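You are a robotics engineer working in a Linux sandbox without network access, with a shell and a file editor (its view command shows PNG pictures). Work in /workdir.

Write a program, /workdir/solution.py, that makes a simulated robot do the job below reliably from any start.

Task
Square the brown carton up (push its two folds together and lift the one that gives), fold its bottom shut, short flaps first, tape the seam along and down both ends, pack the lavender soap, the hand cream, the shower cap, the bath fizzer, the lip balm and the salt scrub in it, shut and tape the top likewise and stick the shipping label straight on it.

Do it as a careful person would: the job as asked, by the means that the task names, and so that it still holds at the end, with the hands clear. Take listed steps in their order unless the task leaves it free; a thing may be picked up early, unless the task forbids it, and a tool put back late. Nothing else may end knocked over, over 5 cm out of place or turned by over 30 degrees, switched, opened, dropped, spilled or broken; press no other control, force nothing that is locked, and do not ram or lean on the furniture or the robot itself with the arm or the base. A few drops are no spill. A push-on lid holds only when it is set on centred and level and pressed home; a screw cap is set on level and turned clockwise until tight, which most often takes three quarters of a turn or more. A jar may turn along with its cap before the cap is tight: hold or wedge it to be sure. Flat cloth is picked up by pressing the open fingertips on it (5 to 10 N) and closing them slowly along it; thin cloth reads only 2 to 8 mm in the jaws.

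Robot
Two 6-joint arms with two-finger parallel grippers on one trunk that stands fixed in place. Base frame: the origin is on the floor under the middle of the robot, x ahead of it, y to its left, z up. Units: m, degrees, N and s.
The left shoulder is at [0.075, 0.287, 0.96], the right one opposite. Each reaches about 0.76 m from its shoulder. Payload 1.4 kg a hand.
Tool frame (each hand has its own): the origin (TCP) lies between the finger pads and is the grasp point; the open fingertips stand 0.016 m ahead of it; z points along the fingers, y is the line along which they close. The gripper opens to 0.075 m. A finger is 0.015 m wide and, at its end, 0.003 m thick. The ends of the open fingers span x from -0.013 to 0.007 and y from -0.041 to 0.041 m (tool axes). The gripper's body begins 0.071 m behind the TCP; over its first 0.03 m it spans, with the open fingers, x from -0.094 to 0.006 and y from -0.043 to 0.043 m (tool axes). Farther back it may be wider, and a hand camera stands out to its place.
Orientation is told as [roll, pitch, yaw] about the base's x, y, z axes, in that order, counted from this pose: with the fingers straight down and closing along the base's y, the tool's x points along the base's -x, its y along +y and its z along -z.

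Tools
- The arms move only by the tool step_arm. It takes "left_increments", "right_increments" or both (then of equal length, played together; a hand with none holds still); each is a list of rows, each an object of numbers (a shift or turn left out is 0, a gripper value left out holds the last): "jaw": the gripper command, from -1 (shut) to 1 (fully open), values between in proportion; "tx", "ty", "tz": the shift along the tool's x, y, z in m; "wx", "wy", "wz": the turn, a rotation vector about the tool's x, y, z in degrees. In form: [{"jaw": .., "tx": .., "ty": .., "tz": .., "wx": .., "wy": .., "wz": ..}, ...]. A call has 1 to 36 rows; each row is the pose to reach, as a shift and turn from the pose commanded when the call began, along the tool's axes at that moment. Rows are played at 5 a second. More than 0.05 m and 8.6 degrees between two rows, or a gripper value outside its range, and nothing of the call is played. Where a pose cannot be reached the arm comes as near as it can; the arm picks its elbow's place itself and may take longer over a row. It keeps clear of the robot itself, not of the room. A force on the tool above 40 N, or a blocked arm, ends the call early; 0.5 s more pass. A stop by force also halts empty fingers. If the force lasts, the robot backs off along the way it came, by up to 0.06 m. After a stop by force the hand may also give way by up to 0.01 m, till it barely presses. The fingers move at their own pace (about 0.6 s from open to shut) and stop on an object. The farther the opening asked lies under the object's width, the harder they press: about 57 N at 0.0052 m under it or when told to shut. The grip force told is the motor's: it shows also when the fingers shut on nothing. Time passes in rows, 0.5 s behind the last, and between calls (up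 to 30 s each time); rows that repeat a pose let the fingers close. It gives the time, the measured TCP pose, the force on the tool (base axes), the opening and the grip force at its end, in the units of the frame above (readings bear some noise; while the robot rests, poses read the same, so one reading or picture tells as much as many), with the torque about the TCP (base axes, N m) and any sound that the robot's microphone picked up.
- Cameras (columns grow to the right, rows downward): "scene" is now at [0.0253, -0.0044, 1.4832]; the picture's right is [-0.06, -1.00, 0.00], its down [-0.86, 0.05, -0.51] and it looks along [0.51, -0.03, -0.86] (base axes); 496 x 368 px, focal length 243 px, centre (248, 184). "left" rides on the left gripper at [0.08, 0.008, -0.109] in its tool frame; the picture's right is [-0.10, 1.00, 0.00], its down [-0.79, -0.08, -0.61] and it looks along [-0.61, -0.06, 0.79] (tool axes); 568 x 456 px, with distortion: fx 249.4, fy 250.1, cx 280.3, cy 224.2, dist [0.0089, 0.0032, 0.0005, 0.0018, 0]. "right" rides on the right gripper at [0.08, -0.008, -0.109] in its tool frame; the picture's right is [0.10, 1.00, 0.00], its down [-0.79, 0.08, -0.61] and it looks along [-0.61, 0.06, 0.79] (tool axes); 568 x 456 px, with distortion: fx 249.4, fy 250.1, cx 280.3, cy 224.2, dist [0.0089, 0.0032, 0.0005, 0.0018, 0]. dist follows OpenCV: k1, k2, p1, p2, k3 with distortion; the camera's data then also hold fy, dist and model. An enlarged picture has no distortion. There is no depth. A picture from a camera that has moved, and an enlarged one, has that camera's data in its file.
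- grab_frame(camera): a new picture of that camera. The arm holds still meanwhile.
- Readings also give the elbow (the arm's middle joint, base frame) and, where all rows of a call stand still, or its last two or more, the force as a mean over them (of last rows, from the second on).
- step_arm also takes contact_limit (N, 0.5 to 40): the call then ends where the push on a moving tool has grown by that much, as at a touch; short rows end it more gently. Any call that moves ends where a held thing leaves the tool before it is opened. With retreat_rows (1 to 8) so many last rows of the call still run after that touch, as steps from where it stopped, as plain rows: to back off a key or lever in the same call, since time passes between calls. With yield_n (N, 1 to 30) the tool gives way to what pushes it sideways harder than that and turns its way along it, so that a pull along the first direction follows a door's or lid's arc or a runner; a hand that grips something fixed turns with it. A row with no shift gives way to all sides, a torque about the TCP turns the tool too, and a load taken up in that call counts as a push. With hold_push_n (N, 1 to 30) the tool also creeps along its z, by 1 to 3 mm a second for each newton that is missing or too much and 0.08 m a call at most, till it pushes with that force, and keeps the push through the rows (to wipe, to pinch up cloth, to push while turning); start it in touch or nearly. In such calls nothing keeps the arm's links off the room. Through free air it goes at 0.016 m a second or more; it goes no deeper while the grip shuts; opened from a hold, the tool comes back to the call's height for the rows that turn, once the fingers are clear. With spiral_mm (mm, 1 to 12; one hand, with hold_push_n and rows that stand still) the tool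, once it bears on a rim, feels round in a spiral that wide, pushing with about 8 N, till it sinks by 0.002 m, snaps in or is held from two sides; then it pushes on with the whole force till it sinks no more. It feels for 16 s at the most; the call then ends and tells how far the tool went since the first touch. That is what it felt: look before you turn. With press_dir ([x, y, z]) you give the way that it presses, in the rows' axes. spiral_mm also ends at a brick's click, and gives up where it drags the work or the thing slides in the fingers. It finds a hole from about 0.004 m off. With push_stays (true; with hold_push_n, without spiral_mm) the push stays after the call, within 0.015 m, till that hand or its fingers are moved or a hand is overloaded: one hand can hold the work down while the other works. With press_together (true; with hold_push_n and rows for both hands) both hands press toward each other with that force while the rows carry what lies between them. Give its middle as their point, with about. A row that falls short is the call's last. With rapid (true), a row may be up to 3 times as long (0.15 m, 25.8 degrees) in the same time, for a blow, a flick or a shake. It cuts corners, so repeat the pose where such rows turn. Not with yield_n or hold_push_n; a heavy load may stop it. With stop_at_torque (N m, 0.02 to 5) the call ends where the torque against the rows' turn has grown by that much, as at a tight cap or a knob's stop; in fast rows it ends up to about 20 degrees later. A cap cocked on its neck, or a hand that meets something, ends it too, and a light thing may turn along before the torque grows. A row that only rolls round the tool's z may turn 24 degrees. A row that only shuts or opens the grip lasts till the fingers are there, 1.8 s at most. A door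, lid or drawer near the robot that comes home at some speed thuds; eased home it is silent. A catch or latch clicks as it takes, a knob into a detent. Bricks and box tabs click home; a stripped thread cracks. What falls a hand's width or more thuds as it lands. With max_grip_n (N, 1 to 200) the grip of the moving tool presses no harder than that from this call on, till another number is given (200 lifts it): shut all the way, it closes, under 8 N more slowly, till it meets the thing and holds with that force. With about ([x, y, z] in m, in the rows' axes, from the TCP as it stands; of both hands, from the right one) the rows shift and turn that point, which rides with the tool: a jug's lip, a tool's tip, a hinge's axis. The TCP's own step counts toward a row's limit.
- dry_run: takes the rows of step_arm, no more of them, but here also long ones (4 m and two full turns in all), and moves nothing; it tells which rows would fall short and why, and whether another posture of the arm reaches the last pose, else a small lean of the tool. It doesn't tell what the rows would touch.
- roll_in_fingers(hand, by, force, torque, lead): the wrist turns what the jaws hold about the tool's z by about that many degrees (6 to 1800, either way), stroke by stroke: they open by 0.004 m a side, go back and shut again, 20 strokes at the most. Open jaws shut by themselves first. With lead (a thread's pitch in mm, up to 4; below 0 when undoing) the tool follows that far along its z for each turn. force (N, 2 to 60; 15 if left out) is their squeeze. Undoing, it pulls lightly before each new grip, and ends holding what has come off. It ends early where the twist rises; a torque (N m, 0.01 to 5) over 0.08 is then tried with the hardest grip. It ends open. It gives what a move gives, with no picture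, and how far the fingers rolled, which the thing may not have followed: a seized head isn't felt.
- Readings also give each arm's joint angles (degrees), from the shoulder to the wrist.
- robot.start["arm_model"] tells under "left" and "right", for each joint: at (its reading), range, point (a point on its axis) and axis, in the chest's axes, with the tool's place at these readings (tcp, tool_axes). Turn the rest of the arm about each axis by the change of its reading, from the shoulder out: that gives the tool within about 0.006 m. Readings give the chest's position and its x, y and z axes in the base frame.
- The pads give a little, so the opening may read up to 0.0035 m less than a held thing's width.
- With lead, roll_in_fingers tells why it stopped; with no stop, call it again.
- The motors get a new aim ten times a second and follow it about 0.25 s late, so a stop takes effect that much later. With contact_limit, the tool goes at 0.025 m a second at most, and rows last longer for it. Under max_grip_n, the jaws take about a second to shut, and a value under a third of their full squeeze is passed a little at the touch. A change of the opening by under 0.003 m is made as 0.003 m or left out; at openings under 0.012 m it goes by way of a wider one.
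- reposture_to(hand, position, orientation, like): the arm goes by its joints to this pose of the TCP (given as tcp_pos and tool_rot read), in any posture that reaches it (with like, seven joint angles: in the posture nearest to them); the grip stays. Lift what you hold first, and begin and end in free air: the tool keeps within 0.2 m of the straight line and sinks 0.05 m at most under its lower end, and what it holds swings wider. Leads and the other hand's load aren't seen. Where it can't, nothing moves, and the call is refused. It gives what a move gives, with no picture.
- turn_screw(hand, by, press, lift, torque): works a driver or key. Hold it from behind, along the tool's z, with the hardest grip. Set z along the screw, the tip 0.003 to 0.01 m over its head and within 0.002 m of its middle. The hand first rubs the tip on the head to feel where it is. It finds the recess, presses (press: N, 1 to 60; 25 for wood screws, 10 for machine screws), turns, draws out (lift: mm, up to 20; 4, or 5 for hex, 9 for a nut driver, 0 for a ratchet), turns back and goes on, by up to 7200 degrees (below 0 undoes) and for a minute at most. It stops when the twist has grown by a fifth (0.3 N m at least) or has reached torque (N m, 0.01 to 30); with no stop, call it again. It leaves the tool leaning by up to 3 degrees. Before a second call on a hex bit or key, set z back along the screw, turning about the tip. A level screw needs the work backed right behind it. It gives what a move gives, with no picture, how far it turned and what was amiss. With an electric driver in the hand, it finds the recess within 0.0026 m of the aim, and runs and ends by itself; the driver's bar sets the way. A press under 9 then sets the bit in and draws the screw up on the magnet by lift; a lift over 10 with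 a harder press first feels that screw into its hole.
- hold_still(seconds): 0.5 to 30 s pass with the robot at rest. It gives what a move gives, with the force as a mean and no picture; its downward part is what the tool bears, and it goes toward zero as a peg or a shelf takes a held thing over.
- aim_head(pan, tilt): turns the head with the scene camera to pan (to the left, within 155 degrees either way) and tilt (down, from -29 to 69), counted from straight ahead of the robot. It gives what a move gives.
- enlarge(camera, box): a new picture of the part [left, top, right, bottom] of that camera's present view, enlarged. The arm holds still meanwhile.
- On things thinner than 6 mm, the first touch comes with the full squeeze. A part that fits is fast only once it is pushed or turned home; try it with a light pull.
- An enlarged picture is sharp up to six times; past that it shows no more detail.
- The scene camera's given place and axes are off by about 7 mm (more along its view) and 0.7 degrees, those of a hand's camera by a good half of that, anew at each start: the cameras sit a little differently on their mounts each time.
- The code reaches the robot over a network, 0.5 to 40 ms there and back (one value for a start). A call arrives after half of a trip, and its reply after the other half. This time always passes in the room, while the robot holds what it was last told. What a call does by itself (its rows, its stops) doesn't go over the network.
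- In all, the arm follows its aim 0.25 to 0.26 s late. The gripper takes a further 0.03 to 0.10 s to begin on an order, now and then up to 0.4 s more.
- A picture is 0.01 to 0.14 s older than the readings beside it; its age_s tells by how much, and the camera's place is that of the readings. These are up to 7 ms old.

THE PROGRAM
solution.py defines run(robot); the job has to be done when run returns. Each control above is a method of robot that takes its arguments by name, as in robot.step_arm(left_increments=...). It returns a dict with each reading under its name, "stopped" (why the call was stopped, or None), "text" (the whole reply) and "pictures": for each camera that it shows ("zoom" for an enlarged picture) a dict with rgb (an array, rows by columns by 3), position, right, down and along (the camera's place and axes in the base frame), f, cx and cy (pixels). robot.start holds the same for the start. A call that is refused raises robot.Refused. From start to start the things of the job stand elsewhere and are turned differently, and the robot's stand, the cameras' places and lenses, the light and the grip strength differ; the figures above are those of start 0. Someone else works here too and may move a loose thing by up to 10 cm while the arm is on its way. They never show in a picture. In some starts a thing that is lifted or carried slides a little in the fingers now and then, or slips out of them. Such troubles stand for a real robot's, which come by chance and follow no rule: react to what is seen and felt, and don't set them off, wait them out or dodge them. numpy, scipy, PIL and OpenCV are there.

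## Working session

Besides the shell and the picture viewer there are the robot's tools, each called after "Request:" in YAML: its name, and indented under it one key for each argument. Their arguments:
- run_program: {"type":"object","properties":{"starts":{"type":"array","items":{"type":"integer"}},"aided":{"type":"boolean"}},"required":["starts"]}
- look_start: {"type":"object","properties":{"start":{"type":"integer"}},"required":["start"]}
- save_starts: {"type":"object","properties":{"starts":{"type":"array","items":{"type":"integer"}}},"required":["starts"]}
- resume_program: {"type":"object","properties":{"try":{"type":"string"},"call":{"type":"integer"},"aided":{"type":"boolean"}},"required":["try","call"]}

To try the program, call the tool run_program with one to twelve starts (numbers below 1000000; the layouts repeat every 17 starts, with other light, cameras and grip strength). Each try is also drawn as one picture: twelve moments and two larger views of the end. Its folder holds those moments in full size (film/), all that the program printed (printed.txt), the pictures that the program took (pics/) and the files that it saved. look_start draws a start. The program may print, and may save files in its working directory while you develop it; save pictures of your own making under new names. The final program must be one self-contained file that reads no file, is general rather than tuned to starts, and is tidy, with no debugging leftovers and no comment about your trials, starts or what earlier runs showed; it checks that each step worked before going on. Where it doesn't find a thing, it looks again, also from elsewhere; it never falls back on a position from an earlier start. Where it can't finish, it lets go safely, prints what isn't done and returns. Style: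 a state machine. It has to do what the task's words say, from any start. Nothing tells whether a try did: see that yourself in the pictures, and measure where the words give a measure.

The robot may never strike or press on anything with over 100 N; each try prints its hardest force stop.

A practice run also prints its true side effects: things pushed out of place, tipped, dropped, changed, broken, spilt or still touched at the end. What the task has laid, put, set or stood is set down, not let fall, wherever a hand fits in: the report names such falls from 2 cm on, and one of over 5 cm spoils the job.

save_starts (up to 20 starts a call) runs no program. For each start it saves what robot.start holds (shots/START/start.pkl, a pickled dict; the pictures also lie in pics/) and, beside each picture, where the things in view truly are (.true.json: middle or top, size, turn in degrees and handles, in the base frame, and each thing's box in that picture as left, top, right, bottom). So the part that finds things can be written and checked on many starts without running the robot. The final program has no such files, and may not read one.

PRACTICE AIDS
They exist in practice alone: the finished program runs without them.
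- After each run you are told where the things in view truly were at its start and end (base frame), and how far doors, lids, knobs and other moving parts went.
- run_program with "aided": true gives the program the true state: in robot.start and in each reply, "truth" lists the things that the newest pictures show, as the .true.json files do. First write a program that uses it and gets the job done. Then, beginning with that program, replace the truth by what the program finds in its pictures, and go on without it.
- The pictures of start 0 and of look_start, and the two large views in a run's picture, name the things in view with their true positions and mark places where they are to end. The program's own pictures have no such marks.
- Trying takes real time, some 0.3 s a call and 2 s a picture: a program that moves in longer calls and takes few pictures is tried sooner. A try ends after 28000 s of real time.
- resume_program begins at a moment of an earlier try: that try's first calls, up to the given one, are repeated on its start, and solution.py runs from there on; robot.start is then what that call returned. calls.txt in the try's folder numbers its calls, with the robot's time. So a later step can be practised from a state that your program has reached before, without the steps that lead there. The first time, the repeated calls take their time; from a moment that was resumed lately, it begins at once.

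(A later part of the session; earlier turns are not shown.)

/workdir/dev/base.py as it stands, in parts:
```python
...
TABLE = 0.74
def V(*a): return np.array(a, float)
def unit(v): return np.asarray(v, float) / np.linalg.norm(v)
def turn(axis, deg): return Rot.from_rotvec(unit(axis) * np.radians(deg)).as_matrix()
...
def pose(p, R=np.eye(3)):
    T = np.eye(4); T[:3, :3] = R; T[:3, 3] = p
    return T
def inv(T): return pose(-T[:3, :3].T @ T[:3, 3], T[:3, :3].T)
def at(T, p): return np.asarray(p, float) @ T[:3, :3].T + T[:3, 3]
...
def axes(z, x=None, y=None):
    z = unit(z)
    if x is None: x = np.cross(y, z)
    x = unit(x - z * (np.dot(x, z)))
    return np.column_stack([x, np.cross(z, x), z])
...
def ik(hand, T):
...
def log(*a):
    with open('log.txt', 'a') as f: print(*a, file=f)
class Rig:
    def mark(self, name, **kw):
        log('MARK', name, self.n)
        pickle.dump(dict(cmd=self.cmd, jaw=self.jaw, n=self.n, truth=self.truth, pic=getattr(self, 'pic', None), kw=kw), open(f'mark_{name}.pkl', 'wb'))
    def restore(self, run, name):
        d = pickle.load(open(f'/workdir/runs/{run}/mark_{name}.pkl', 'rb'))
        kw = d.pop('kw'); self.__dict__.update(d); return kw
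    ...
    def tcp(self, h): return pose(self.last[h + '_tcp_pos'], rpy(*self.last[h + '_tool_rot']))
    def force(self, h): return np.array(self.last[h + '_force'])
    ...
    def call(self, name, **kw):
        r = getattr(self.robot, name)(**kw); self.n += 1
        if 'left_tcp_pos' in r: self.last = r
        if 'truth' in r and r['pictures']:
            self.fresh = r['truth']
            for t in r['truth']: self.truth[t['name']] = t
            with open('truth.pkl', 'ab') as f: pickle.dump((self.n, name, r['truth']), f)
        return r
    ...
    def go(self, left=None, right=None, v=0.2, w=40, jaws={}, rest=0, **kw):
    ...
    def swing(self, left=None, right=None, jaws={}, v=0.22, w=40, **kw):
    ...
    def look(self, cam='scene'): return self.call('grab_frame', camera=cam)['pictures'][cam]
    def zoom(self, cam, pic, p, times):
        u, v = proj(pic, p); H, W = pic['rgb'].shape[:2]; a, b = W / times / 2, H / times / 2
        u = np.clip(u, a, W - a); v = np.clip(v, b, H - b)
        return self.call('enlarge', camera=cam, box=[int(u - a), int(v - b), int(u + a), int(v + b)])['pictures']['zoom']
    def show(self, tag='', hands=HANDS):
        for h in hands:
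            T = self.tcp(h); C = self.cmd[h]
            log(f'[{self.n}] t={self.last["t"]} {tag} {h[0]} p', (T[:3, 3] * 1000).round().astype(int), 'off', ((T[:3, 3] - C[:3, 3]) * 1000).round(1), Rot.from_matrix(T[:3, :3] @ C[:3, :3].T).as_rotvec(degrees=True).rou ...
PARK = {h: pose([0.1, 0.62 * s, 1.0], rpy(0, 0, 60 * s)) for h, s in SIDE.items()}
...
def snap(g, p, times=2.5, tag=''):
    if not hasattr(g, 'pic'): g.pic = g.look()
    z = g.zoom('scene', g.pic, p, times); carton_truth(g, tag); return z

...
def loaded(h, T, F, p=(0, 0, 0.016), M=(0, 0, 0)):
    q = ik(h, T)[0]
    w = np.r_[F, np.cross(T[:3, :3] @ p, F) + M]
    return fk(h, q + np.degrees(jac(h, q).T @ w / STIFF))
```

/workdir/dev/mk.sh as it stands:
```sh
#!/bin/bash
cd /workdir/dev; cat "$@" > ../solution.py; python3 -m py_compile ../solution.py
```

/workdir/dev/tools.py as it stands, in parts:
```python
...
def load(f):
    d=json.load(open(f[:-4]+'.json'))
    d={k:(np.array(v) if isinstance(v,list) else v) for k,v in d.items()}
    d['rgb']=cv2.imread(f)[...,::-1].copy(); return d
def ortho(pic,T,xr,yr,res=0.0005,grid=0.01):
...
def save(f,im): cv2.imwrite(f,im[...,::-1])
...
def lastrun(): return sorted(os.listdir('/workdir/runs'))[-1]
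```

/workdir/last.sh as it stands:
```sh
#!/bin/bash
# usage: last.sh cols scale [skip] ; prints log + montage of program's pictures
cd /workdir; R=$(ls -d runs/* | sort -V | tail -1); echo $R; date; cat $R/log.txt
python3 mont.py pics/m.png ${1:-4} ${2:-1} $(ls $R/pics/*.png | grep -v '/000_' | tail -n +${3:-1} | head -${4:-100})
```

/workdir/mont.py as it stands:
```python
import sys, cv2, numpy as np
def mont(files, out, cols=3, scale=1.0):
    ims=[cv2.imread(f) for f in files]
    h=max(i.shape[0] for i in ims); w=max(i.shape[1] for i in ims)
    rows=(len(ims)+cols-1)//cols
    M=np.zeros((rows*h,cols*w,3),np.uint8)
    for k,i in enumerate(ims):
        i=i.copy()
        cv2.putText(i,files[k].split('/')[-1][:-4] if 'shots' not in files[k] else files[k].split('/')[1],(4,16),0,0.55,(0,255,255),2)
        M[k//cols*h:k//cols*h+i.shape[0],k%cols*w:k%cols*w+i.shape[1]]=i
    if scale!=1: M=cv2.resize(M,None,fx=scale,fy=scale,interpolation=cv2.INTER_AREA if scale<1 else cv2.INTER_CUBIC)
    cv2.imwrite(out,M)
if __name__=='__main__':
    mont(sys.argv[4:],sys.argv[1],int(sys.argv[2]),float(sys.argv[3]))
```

View /workdir/pics/m.png

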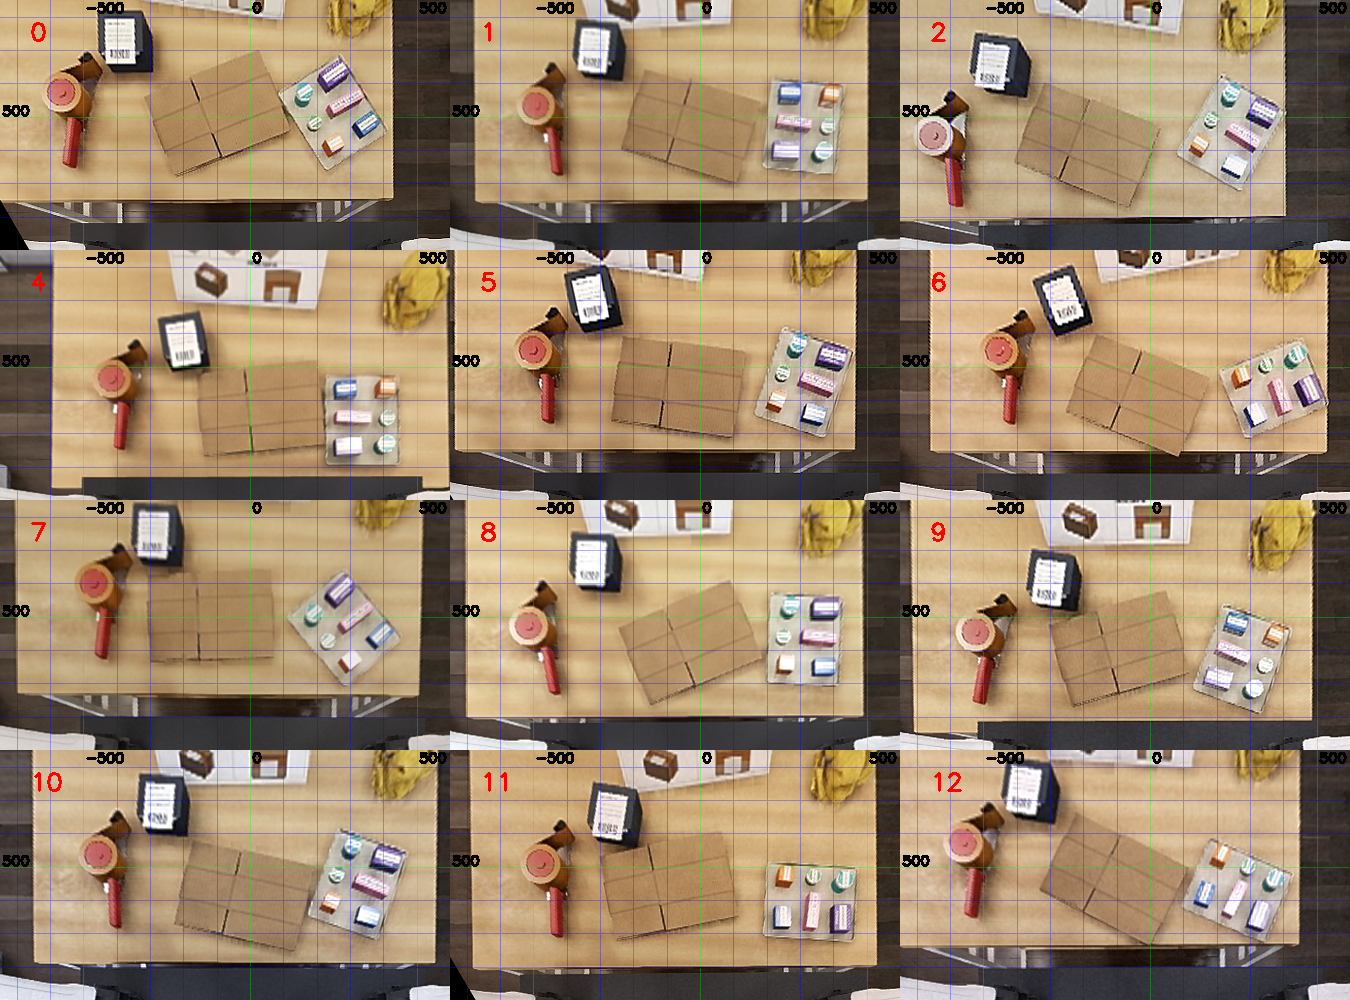

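```bash
cd /workdir/dev
cat > e6.py <<'E'
def run(robot):
    g=Rig(robot)
    g.swing(PARK['left'],PARK['right'],jaws={'left':-1,'right':-1})
    g.call('aim_head',pan=0,tilt=45)
    pic=g.look(); eye=pic['position']; P=V(0.5,0.15,1.0); view=unit(P-eye)
    u=unit(np.cross(Z,view)); v=np.cross(view,u)
    for jaw,k in ((-1,0),(1,0),(1,1),(-1,1),(-1,2)):
        best=None
        for a in range(0,360,10):
            z=u*np.cos(np.radians(a))+v*np.sin(np.radians(a))
            for x in ([-view],[np.cross(z,view),-np.cross(z,view)],[view])[k]:
                T=pose(P+z*0.09+x*0.0,axes(z,x=x)); q,room=ik('left',T)
                if best is None or room>best[0]: best=room,T
        log(best[0])
        if best[0]>0:
            g.swing(best[1],jaws={'left':jaw}); g.go(best[1],rest=3); g.zoom('scene',pic,at(best[1],[0,0,-0.11]),2.2)
            pickle.dump(g.tcp('left'),open(f'tool_{g.n:02d}.pkl','wb'))
    # squaring test
    g.swing(PARK['left'],jaws={'left':-1})
    g.call('aim_head',pan=10,tilt=58); g.pic=g.look()
    C=pose([0.426,0.149,TABLE],turn(Z,11)); ex,ey=C[:3,0],C[:3,1]
    def tip(p,R): return pose(at(C,p)-R[:,2]*0.016,R)
    def where(h): return at(inv(C),at(g.tcp(h),[0,0,0.016]))
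    RL=axes(-Z*np.cos(.7)-ey*np.sin(.7),x=-ex); RR=axes(-Z*np.cos(.7)+ey*np.sin(.7),x=-ex)
    g.swing(tip([0,0.13,0.12],RL),tip([0,-0.285,0.12],RR))
    g.go(tip([0,0.125,0.012],RL),tip([0,-0.28,0.012],RR))
    g.go(tip([0,0.125,-0.003],RL),tip([0,-0.28,-0.004],RR),v=0.02,rest=2); g.show('table')
    zl,zr=where('left')[2],where('right')[2]; log(zl,zr)
    mid=at(C,[0,-0.07,0.05])
    g.mark('table')
    for dl,dr in ((0.001,0.002),(0.001,0.004),(0.003,0.003),(0.001,0.006)):
        g.go(tip([0,0.13,zl+dl+0.006],RL),tip([0,-0.28,zr+dr+0.006],RR),v=0.05)
        g.go(tip([0,0.13,zl+dl],RL),tip([0,-0.28,zr+dr],RR),v=0.05)
        A,B=tip([0,0.108,zl+dl],RL),tip([0,-0.25,zr+dr],RR)
        g.go(A,B,v=0.03,rest=1); log('in',where('left'),where('right'),g.force('left'),g.force('right'))
        for F in (15,30):
            g.go(loaded('left',A,-ey*F-Z*F*0.1),loaded('right',B,ey*F-Z*F*0.1),v=0.03,rest=3); log(F,where('left'),where('right'),g.force('left'),g.force('right'))
        snap(g,mid)
        g.go(A,B,v=0.03)
E
./mk.sh base.py e6.py
```

```text
(no output)
```

Request:
run_program:
  starts: [11]
  aided: true

```text
start 11: the program ran to its end; ended at 79 s after 52 calls; force stops 0; side effects: pc carton is still touched; pc carton right is still touched; picture: runs/010_start11/film.png
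truly, at the start (base frame, m): lavender soap middle [0.336, -0.424, 0.758], turned -1.0 degrees; brown carton inside top [0.382, 0.14, 0.818], turned -79.0 degrees; hand cream middle [0.356, -0.34, 0.759], turned -7.0 degrees; shower cap middle [0.342, -0.254, 0.757], turned -1.0 degrees; bath fizzer middle [0.457, -0.262, 0.762], turned -7.0 degrees; lip balm middle [0.459, -0.347, 0.754], turned -4.0 degrees; salt scrub middle [0.441, -0.428, 0.762], turned -4.0 degrees; shipping label middle [0.589, 0.221, 0.815], turned -99.0 degrees; brown carton front bottom flap middle [0.339, 0.132, 0.742], turned to 0.0 degrees (shut 90.0, open 0.0); brown carton back bottom flap middle [0.367, -0.015, 0.751], turned to 0.0 degrees (shut 90.0, open 0.0); brown carton left bottom flap middle [0.336, 0.167, 0.748], turned to 0.0 degrees (shut 90.0, open 0.0); brown carton right bottom flap middle [0.377, -0.049, 0.744], turned to -0.0 degrees (shut 90.0, open 0.0); gift tray middle [0.391, -0.342, 0.745], turned -4.0 degrees; brown carton back wall middle [0.454, 0.001, 0.751], turned to 178.0 degrees (shut 90.0, open 0.0); brown carton left wall middle [0.419, 0.183, 0.748], turned to 2.0 degrees (shut 90.0, open 0.0); brown carton right wall middle [0.461, -0.034, 0.744], turned to 2.0 degrees (shut 90.0, open 0.0)
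truly, at the end (base frame, m): brown carton inside top [0.385, 0.14, 0.819], turned -79.0 degrees; hand cream middle [0.356, -0.34, 0.759], turned -7.0 degrees; shower cap middle [0.342, -0.254, 0.757], turned -1.0 degrees; bath fizzer middle [0.457, -0.262, 0.762], turned -7.0 degrees; lip balm middle [0.459, -0.347, 0.754], turned -4.0 degrees; salt scrub middle [0.441, -0.428, 0.762], turned -4.0 degrees; shipping label middle [0.589, 0.221, 0.815], turned -99.0 degrees; brown carton right wall middle [0.464, -0.034, 0.744], turned to 2.0 degrees (shut 90.0, open 0.0); brown carton left wall middle [0.422, 0.183, 0.748], turned to 2.0 degrees (shut 90.0, open 0.0); brown carton right bottom flap middle [0.381, -0.049, 0.744], turned to -0.0 degrees (shut 90.0, open 0.0); brown carton back wall middle [0.457, 0.001, 0.751], turned to 178.0 degrees (shut 90.0, open 0.0); brown carton left bottom flap middle [0.339, 0.167, 0.748], turned to 0.0 degrees (shut 90.0, open 0.0); brown carton left top flap middle [0.506, 0.199, 0.748], turned to 0.0 degrees (shut 90.0, open 0.0); brown carton back bottom flap middle [0.37, -0.016, 0.751], turned to 0.0 degrees (shut 90.0, open 0.0); brown carton back top flap middle [0.545, 0.018, 0.751], turned to 0.0 degrees (shut 90.0, open 0.0); brown carton front bottom flap middle [0.342, 0.132, 0.742], turned to 0.0 degrees (shut 90.0, open 0.0)
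truly, parts that move: brown carton front bottom flap turns from 90 (shut) to 0 (open) degrees: 0 at the start, 0 to 0 on the way, 0 at the end; brown carton back bottom flap turns from 90 (shut) to 0 (open) degrees: 0 at the start, 0 to 0 on the way, 0 at the end; brown carton left bottom flap turns from 90 (shut) to 0 (open) degrees: 0 at the start, 0 to 0 on the way, 0 at the end; brown carton right bottom flap turns from 90 (shut) to 0 (open) degrees: -0 at the start, -0 to -0 on the way, -0 at the end; brown carton back wall turns from 90 (shut) to 0 (open) degrees: 178 at the start, 177.9 to 178 on the way, 178 at the end; brown carton left wall turns from 90 (shut) to 0 (open) degrees: 2 at the start, 2 to 2.1 on the way, 2 at the end; brown carton right wall turns from 90 (shut) to 0 (open) degrees: 2 at the start, 2 to 2.1 on the way, 2 at the end; brown carton back top flap turns from 90 (shut) to 0 (open) degrees: 0 at the start, 0 to 0 on the way, 0 at the end
```

```bash
cd /workdir/dev; python3 - <<'E'
exec(open('tools.py').read())
R='../runs/'+lastrun(); print(open(R+'/log.txt').read())
zs=sorted(glob.glob(R+'/pics/*zoom.png')); ts=sorted(glob.glob(R+'/tool_*.pkl')); ims=[]
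for z,t in zip(zs,ts):
    T=pickle.load(open(t,'rb')); p=load(z); v=T[:3,:3].T@unit(T[:3,3]-p['position'])
    b=[0,1,0] if abs(v[0])>abs(v[1]) else [1,0,0]
    ims.append(ortho(p,T@pose([0,0,0],np.column_stack([[0,0,1],b,np.cross([0,0,1],b)])),(-0.26,0.04),(-0.12,0.12),0.0005)); print(v)
for z in zs[len(ts):]: ims.append(cv2.resize(load(z)['rgb'],(600,480)))
ims=[i[:480,:600] for i in ims]
while len(ims)%3: ims.append(ims[0]*0)
save('../pics/m.png',np.vstack([np.hstack(ims[i:i+3]) for i in range(0,len(ims),3)]))
E
```

```text
18.58464158781176
18.58464158781176
24.70061932702589
24.70061932702589
28.738410801146124
[24] t=37.9 table l p [402 279 753] off [ 1.8 -2.8  4.1] [-1.  -1.2 -0.7] F [-2.2 -2.4  3.9] w 0.0
[24] t=37.9 table r p [ 481 -137  752] off [-0.3 -0.6  4. ] [-0.1  0.1  0.1] F [-2.3 -1.8  4.7] w 0.0
0.0012816046026056238 -5.66924218698972e-05
MARK table 24
in [-0.0006  0.1094  0.002 ] [ 0.0001 -0.2562  0.0012] [2.5 2.9 0.1] [ 5.5 -5.2  3.3]
15 [0.     0.107  0.0025] [-0.0002 -0.2526  0.0016] [-3.9 12.   1.5] [  0.3 -15.4   3.4]
30 [-0.0029  0.1046  0.0031] [-0.0008 -0.2489  0.0023] [-2.7 23.1  5. ] [  7.5 -25.3   4.2]
    bT=0.0 bw=178.0 fB=0.0 inside:[0.383, 0.139, 0.819]y-79t lB=0.0 lT=0.0 lw=2.0 rB=-0.0 rw=2.0
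in [-0.0003  0.1111  0.0017] [-0.0006 -0.2552  0.0016] [-0.5  4.5  2.4] [ 3.8 -2.1  1. ]
15 [-0.0012  0.1078  0.0024] [-0.0005 -0.2517  0.0021] [-4.5 13.8  3. ] [  4.7 -13.6   1.6]
30 [-0.0009  0.1054  0.0035] [-0.001  -0.2482  0.0025] [-4.9 23.9  2.5] [  2.8 -23.7   2.6]
    bT=0.0 bw=178.0 fT=0.1 inside:[0.384, 0.14, 0.819]y-79t lB=0.0 lT=0.0 lw=2.0 rB=-0.0 rw=2.0
in [-0.0005  0.1092  0.0034] [ 0.0007 -0.2565  0.0014] [ 1.5  1.8 -0.6] [ 4.9 -5.1  1.6]
15 [-0.0009  0.1072  0.0047] [ 0.0003 -0.2519  0.0019] [ 0.2 13.5 -0.1] [  0.8 -14.3   2.3]
30 [-0.0015  0.1046  0.0051] [-0.0003 -0.2487  0.0026] [-3.5 24.3  3.3] [  2.  -24.3   3.4]
    bT=0.0 bw=178.0 fB=0.0 inside:[0.385, 0.14, 0.818]y-79t lB=0.0 lT=0.0 lw=2.0 rB=-0.0 rw=2.0
in [-0.0001  0.1108  0.0018] [-0.0014 -0.2555  0.002 ] [1.2 3.7 2. ] [ 3.5 -3.3 -1.6]
15 [-0.0013  0.108   0.0023] [-0.0011 -0.2519  0.0037] [-4.2 12.6  3.9] [ -1.3 -13.4   0.6]
30 [-0.0016  0.1054  0.0032] [-0.0014 -0.2484  0.0031] [-6.3 23.6  3.2] [  8.8 -23.8   1.4]
    bB=0.0 bw=178.0 fB=0.0 inside:[0.385, 0.14, 0.819]y-79t lB=0.0 lT=0.0 lw=2.0 rB=-0.0 rw=2.0

[-0.9909  0.0067  0.1346]
[-0.9916 -0.0008  0.1296]
[-0.0081  0.9918  0.1273]
[-0.0067  0.9919  0.1272]
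[0.9917 0.0036 0.1288]
```

View /workdir/pics/m.png

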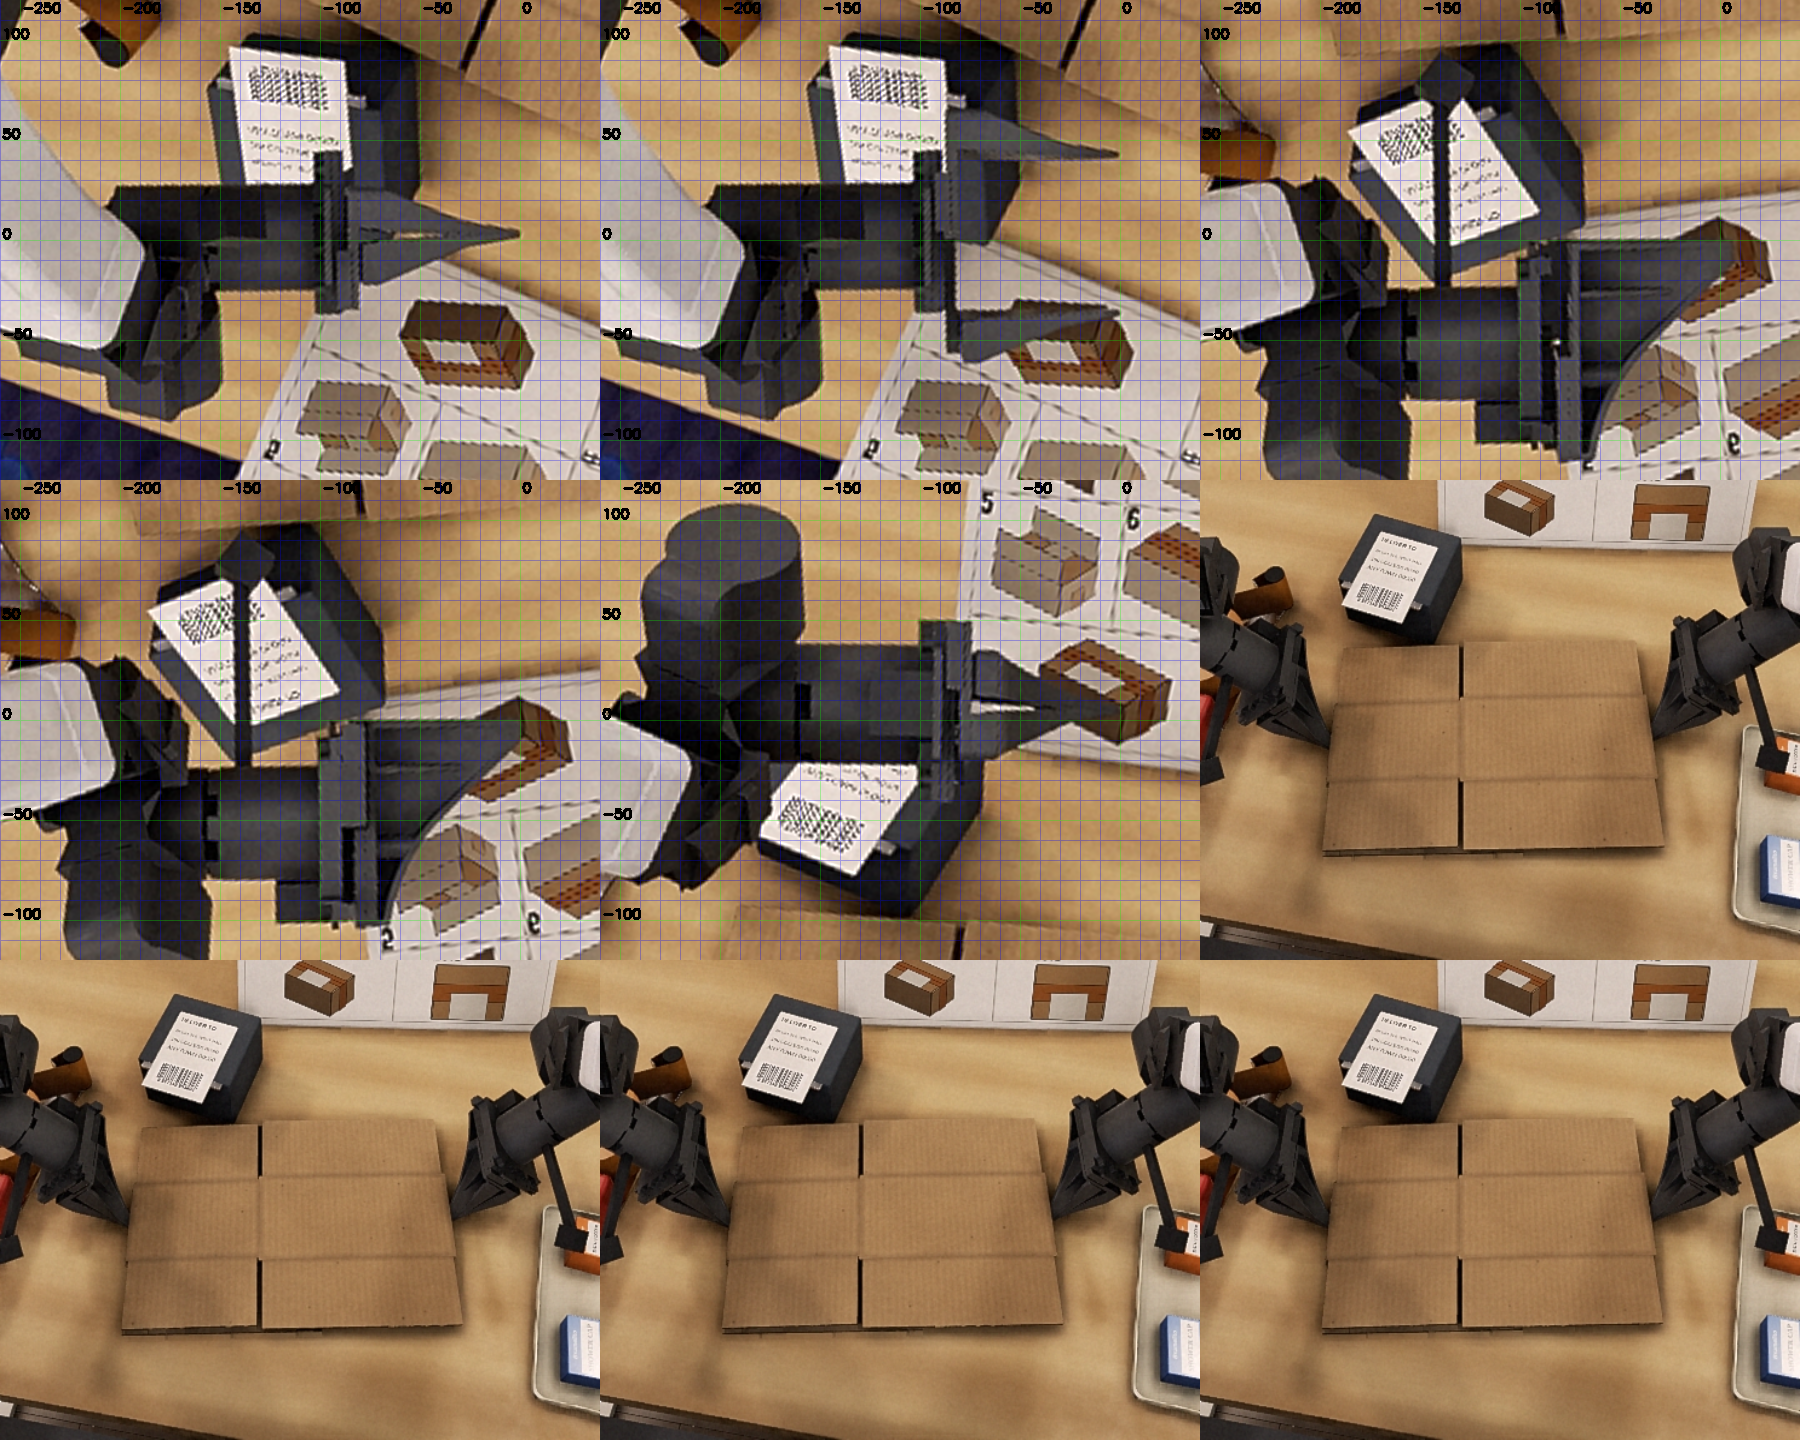

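```bash
cd /workdir/dev
cat > e7.py <<'E'
def run(robot):
    g=Rig(robot); g.restore('010_start11','table')
    C=pose([0.426,0.149,TABLE],turn(Z,11)); ex,ey=C[:3,0],C[:3,1]
    def tip(p,R): return pose(at(C,p)-R[:,2]*0.016,R)
    def where(h): return at(inv(C),at(g.tcp(h),[0,0,0.016]))
    RL=axes(-Z*np.cos(.7)-ey*np.sin(.7),x=-ex); RR=axes(-Z*np.cos(.7)+ey*np.sin(.7),x=-ex)
    zl,zr=where('left')[2],where('right')[2]
    mid=at(C,[0,-0.07,0.05])
    for dl,dr in ((0.0015,0.0055),(0.0015,0.0075),(0.0015,0.0095),(0.0035,0.0085)):
        cl,cr=zl+dl,zr+dr
        g.go(tip([0,0.125,cl+0.006],RL),tip([0,-0.275,cr+0.006],RR),v=0.05)
        for k in range(3):
            g.go(tip([0,0.125-0.004*k,cl],RL),tip([0,-0.275+0.005*k,cr],RR),v=0.05)
            cl+=0.7*(zl+dl-where('left')[2]); cr+=0.7*(zr+dr-where('right')[2])
        A,B=tip([0,0.108,cl],RL),tip([0,-0.252,cr],RR)
        g.go(A,B,v=0.03,rest=1); log('in',where('left'),where('right'),g.force('left'),g.force('right'))
        for F in (20,38):
            g.go(loaded('left',A,-ey*F-Z*F*0.1),loaded('right',B,ey*F-Z*F*0.03),v=0.03,rest=3); log(F,where('left'),where('right'),g.force('left'),g.force('right'))
            if where('right')[2]>0.02: break
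        snap(g,mid)
        if where('right')[2]>0.02: break
        g.go(A,B,v=0.03)
E
./mk.sh base.py e7.py
```

```text
(no output)
```

Request:
resume_program:
  try: "010_start11"
  call: 24
  aided: true

```text
start 11: the program ran to its end; ended at 88 s after 36 calls; force stops 0; side effects: pc carton is still touched; pc carton right is still touched; pc carton back is still touched; pc carton left is still touched; picture: runs/011_start11/film.png
truly, at the start (base frame, m): lavender soap middle [0.336, -0.424, 0.758], turned -1.0 degrees; brown carton inside top [0.382, 0.14, 0.818], turned -79.0 degrees; hand cream middle [0.356, -0.34, 0.759], turned -7.0 degrees; shower cap middle [0.342, -0.254, 0.757], turned -1.0 degrees; bath fizzer middle [0.457, -0.262, 0.762], turned -7.0 degrees; lip balm middle [0.459, -0.347, 0.754], turned -4.0 degrees; salt scrub middle [0.441, -0.428, 0.762], turned -4.0 degrees; shipping label middle [0.589, 0.221, 0.815], turned -99.0 degrees; brown carton front bottom flap middle [0.339, 0.132, 0.742], turned to 0.0 degrees (shut 90.0, open 0.0); brown carton back bottom flap middle [0.367, -0.015, 0.751], turned to 0.0 degrees (shut 90.0, open 0.0); brown carton left bottom flap middle [0.336, 0.167, 0.748], turned to 0.0 degrees (shut 90.0, open 0.0); brown carton right bottom flap middle [0.377, -0.049, 0.744], turned to -0.0 degrees (shut 90.0, open 0.0); gift tray middle [0.391, -0.342, 0.745], turned -4.0 degrees; brown carton back wall middle [0.454, 0.001, 0.751], turned to 178.0 degrees (shut 90.0, open 0.0); brown carton left wall middle [0.419, 0.183, 0.748], turned to 2.0 degrees (shut 90.0, open 0.0); brown carton right wall middle [0.461, -0.034, 0.744], turned to 2.0 degrees (shut 90.0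, open 0.0)
truly, at the end (base frame, m): brown carton inside top [0.386, 0.14, 0.82], turned -78.0 degrees; hand cream middle [0.356, -0.34, 0.759], turned -7.0 degrees; shower cap middle [0.342, -0.254, 0.757], turned -1.0 degrees; bath fizzer middle [0.457, -0.262, 0.762], turned -7.0 degrees; lip balm middle [0.459, -0.347, 0.754], turned -4.0 degrees; salt scrub middle [0.441, -0.428, 0.762], turned -4.0 degrees; shipping label middle [0.589, 0.221, 0.815], turned -99.0 degrees; brown carton left wall middle [0.422, 0.183, 0.749], turned to 2.0 degrees (shut 90.0, open 0.0); brown carton right wall middle [0.466, -0.032, 0.746], turned to 2.0 degrees (shut 90.0, open 0.0); brown carton right bottom flap middle [0.383, -0.049, 0.746], turned to 0.0 degrees (shut 90.0, open 0.0); brown carton left bottom flap middle [0.339, 0.166, 0.75], turned to 0.0 degrees (shut 90.0, open 0.0); brown carton left top flap middle [0.505, 0.201, 0.748], turned to 0.0 degrees (shut 90.0, open 0.0); brown carton back wall middle [0.459, 0.002, 0.752], turned to 178.0 degrees (shut 90.0, open 0.0); brown carton back bottom flap middle [0.372, -0.016, 0.753], turned to 0.0 degrees (shut 90.0, open 0.0); brown carton front bottom flap middle [0.342, 0.131, 0.743], turned to 0.1 degrees (shut 90.0, open 0.0); brown carton front top flap middle [0.516, 0.167, 0.742], turned to 0.4 degrees (shut 90.0, open 0.0)
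truly, parts that move: brown carton front bottom flap turns from 90 (shut) to 0 (open) degrees: 0 at the start, 0 to 0.1 on the way, 0.1 at the end; brown carton back bottom flap turns from 90 (shut) to 0 (open) degrees: 0 at the start, 0 to 0 on the way, 0 at the end; brown carton left bottom flap turns from 90 (shut) to 0 (open) degrees: 0 at the start, 0 to 0 on the way, 0 at the end; brown carton right bottom flap turns from 90 (shut) to 0 (open) degrees: -0 at the start, -0 to -0 on the way, 0 at the end; brown carton back wall turns from 90 (shut) to 0 (open) degrees: 178 at the start, 177.2 to 178 on the way, 178 at the end; brown carton left wall turns from 90 (shut) to 0 (open) degrees: 2 at the start, 2 to 2.8 on the way, 2 at the end; brown carton right wall turns from 90 (shut) to 0 (open) degrees: 2 at the start, 2 to 2.8 on the way, 2 at the end; brown carton back top flap turns from 90 (shut) to 0 (open) degrees: 0 at the start, 0 to 0 on the way, 0 at the end
```

```bash
cd /workdir; ./last.sh 4 1 1
```

```text
runs/011_start11
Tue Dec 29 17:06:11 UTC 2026
in [-0.0004  0.1103  0.0017] [-0.0011 -0.2563  0.0026] [1.6 5.4 2.5] [ 3.8 -2.6 -1.3]
20 [-0.0016  0.1068  0.0027] [-0.0002 -0.2513  0.0041] [-4.4 16.6  3.2] [  0.9 -16.2  -0.1]
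38 [-0.0018  0.1036  0.0037] [-0.0006 -0.2475  0.0045] [-5.4 30.6  3.9] [  2.1 -29.4   0.3]
    bT=0.0 bw=178.0 fT=0.0 inside:[0.384, 0.139, 0.819]y-79t lB=0.0 lT=0.0 lw=2.0 rB=0.0 rw=2.0
in [-0.0005  0.1108  0.0016] [-0.0005 -0.2565  0.0073] [1.5 5.4 2.2] [ 4.4 -2.  -1.6]
20 [-0.0009  0.107   0.0027] [ 0.0007 -0.2517  0.0097] [-3.2 16.7  4. ] [  1.  -15.6   0.9]
38 [-0.002   0.104   0.0036] [-0.     -0.2474  0.0107] [-4.  28.6  5.9] [  7.7 -29.4   1.6]
    bB=0.0 bT=0.0 bw=177.6 inside:[0.385, 0.139, 0.819]y-79t lB=0.0 lT=0.0 lw=2.4 rB=0.0 rw=2.4
in [-0.0006  0.11    0.0018] [-0.0008 -0.2575  0.0084] [1.8 3.7 1.4] [ 3.5 -3.3 -0.6]
20 [-0.0015  0.1068  0.003 ] [-0.0012 -0.2522  0.0101] [-2.6 16.5  1.9] [  7.1 -16.6   0.1]
38 [-0.0025  0.1037  0.0039] [-0.0018 -0.2477  0.0126] [-5.4 28.4  1.4] [  2.9 -29.4   0.6]
    bB=0.0 bw=177.2 fB=0.1 inside:[0.385, 0.139, 0.819]y-79t lB=0.0 lT=0.0 lw=2.8 rB=0.0 rw=2.8
in [-0.0009  0.1107  0.0038] [-0.0006 -0.2565  0.0081] [0.8 3.1 0.3] [ 0.  -3.1 -0.2]
20 [-0.0016  0.107   0.0052] [-0.001  -0.2516  0.0091] [-5.  15.8  0.9] [  6.7 -15.8   0.2]
38 [-0.0032  0.1042  0.0063] [-0.0016 -0.247   0.0118] [-7.5 27.4 -0.5] [  6.7 -28.6   1.1]
    bB=0.0 bw=177.2 fB=0.1 inside:[0.385, 0.14, 0.819]y-78t lB=0.0 lT=0.0 lw=2.8 rB=0.0 rw=2.8
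```

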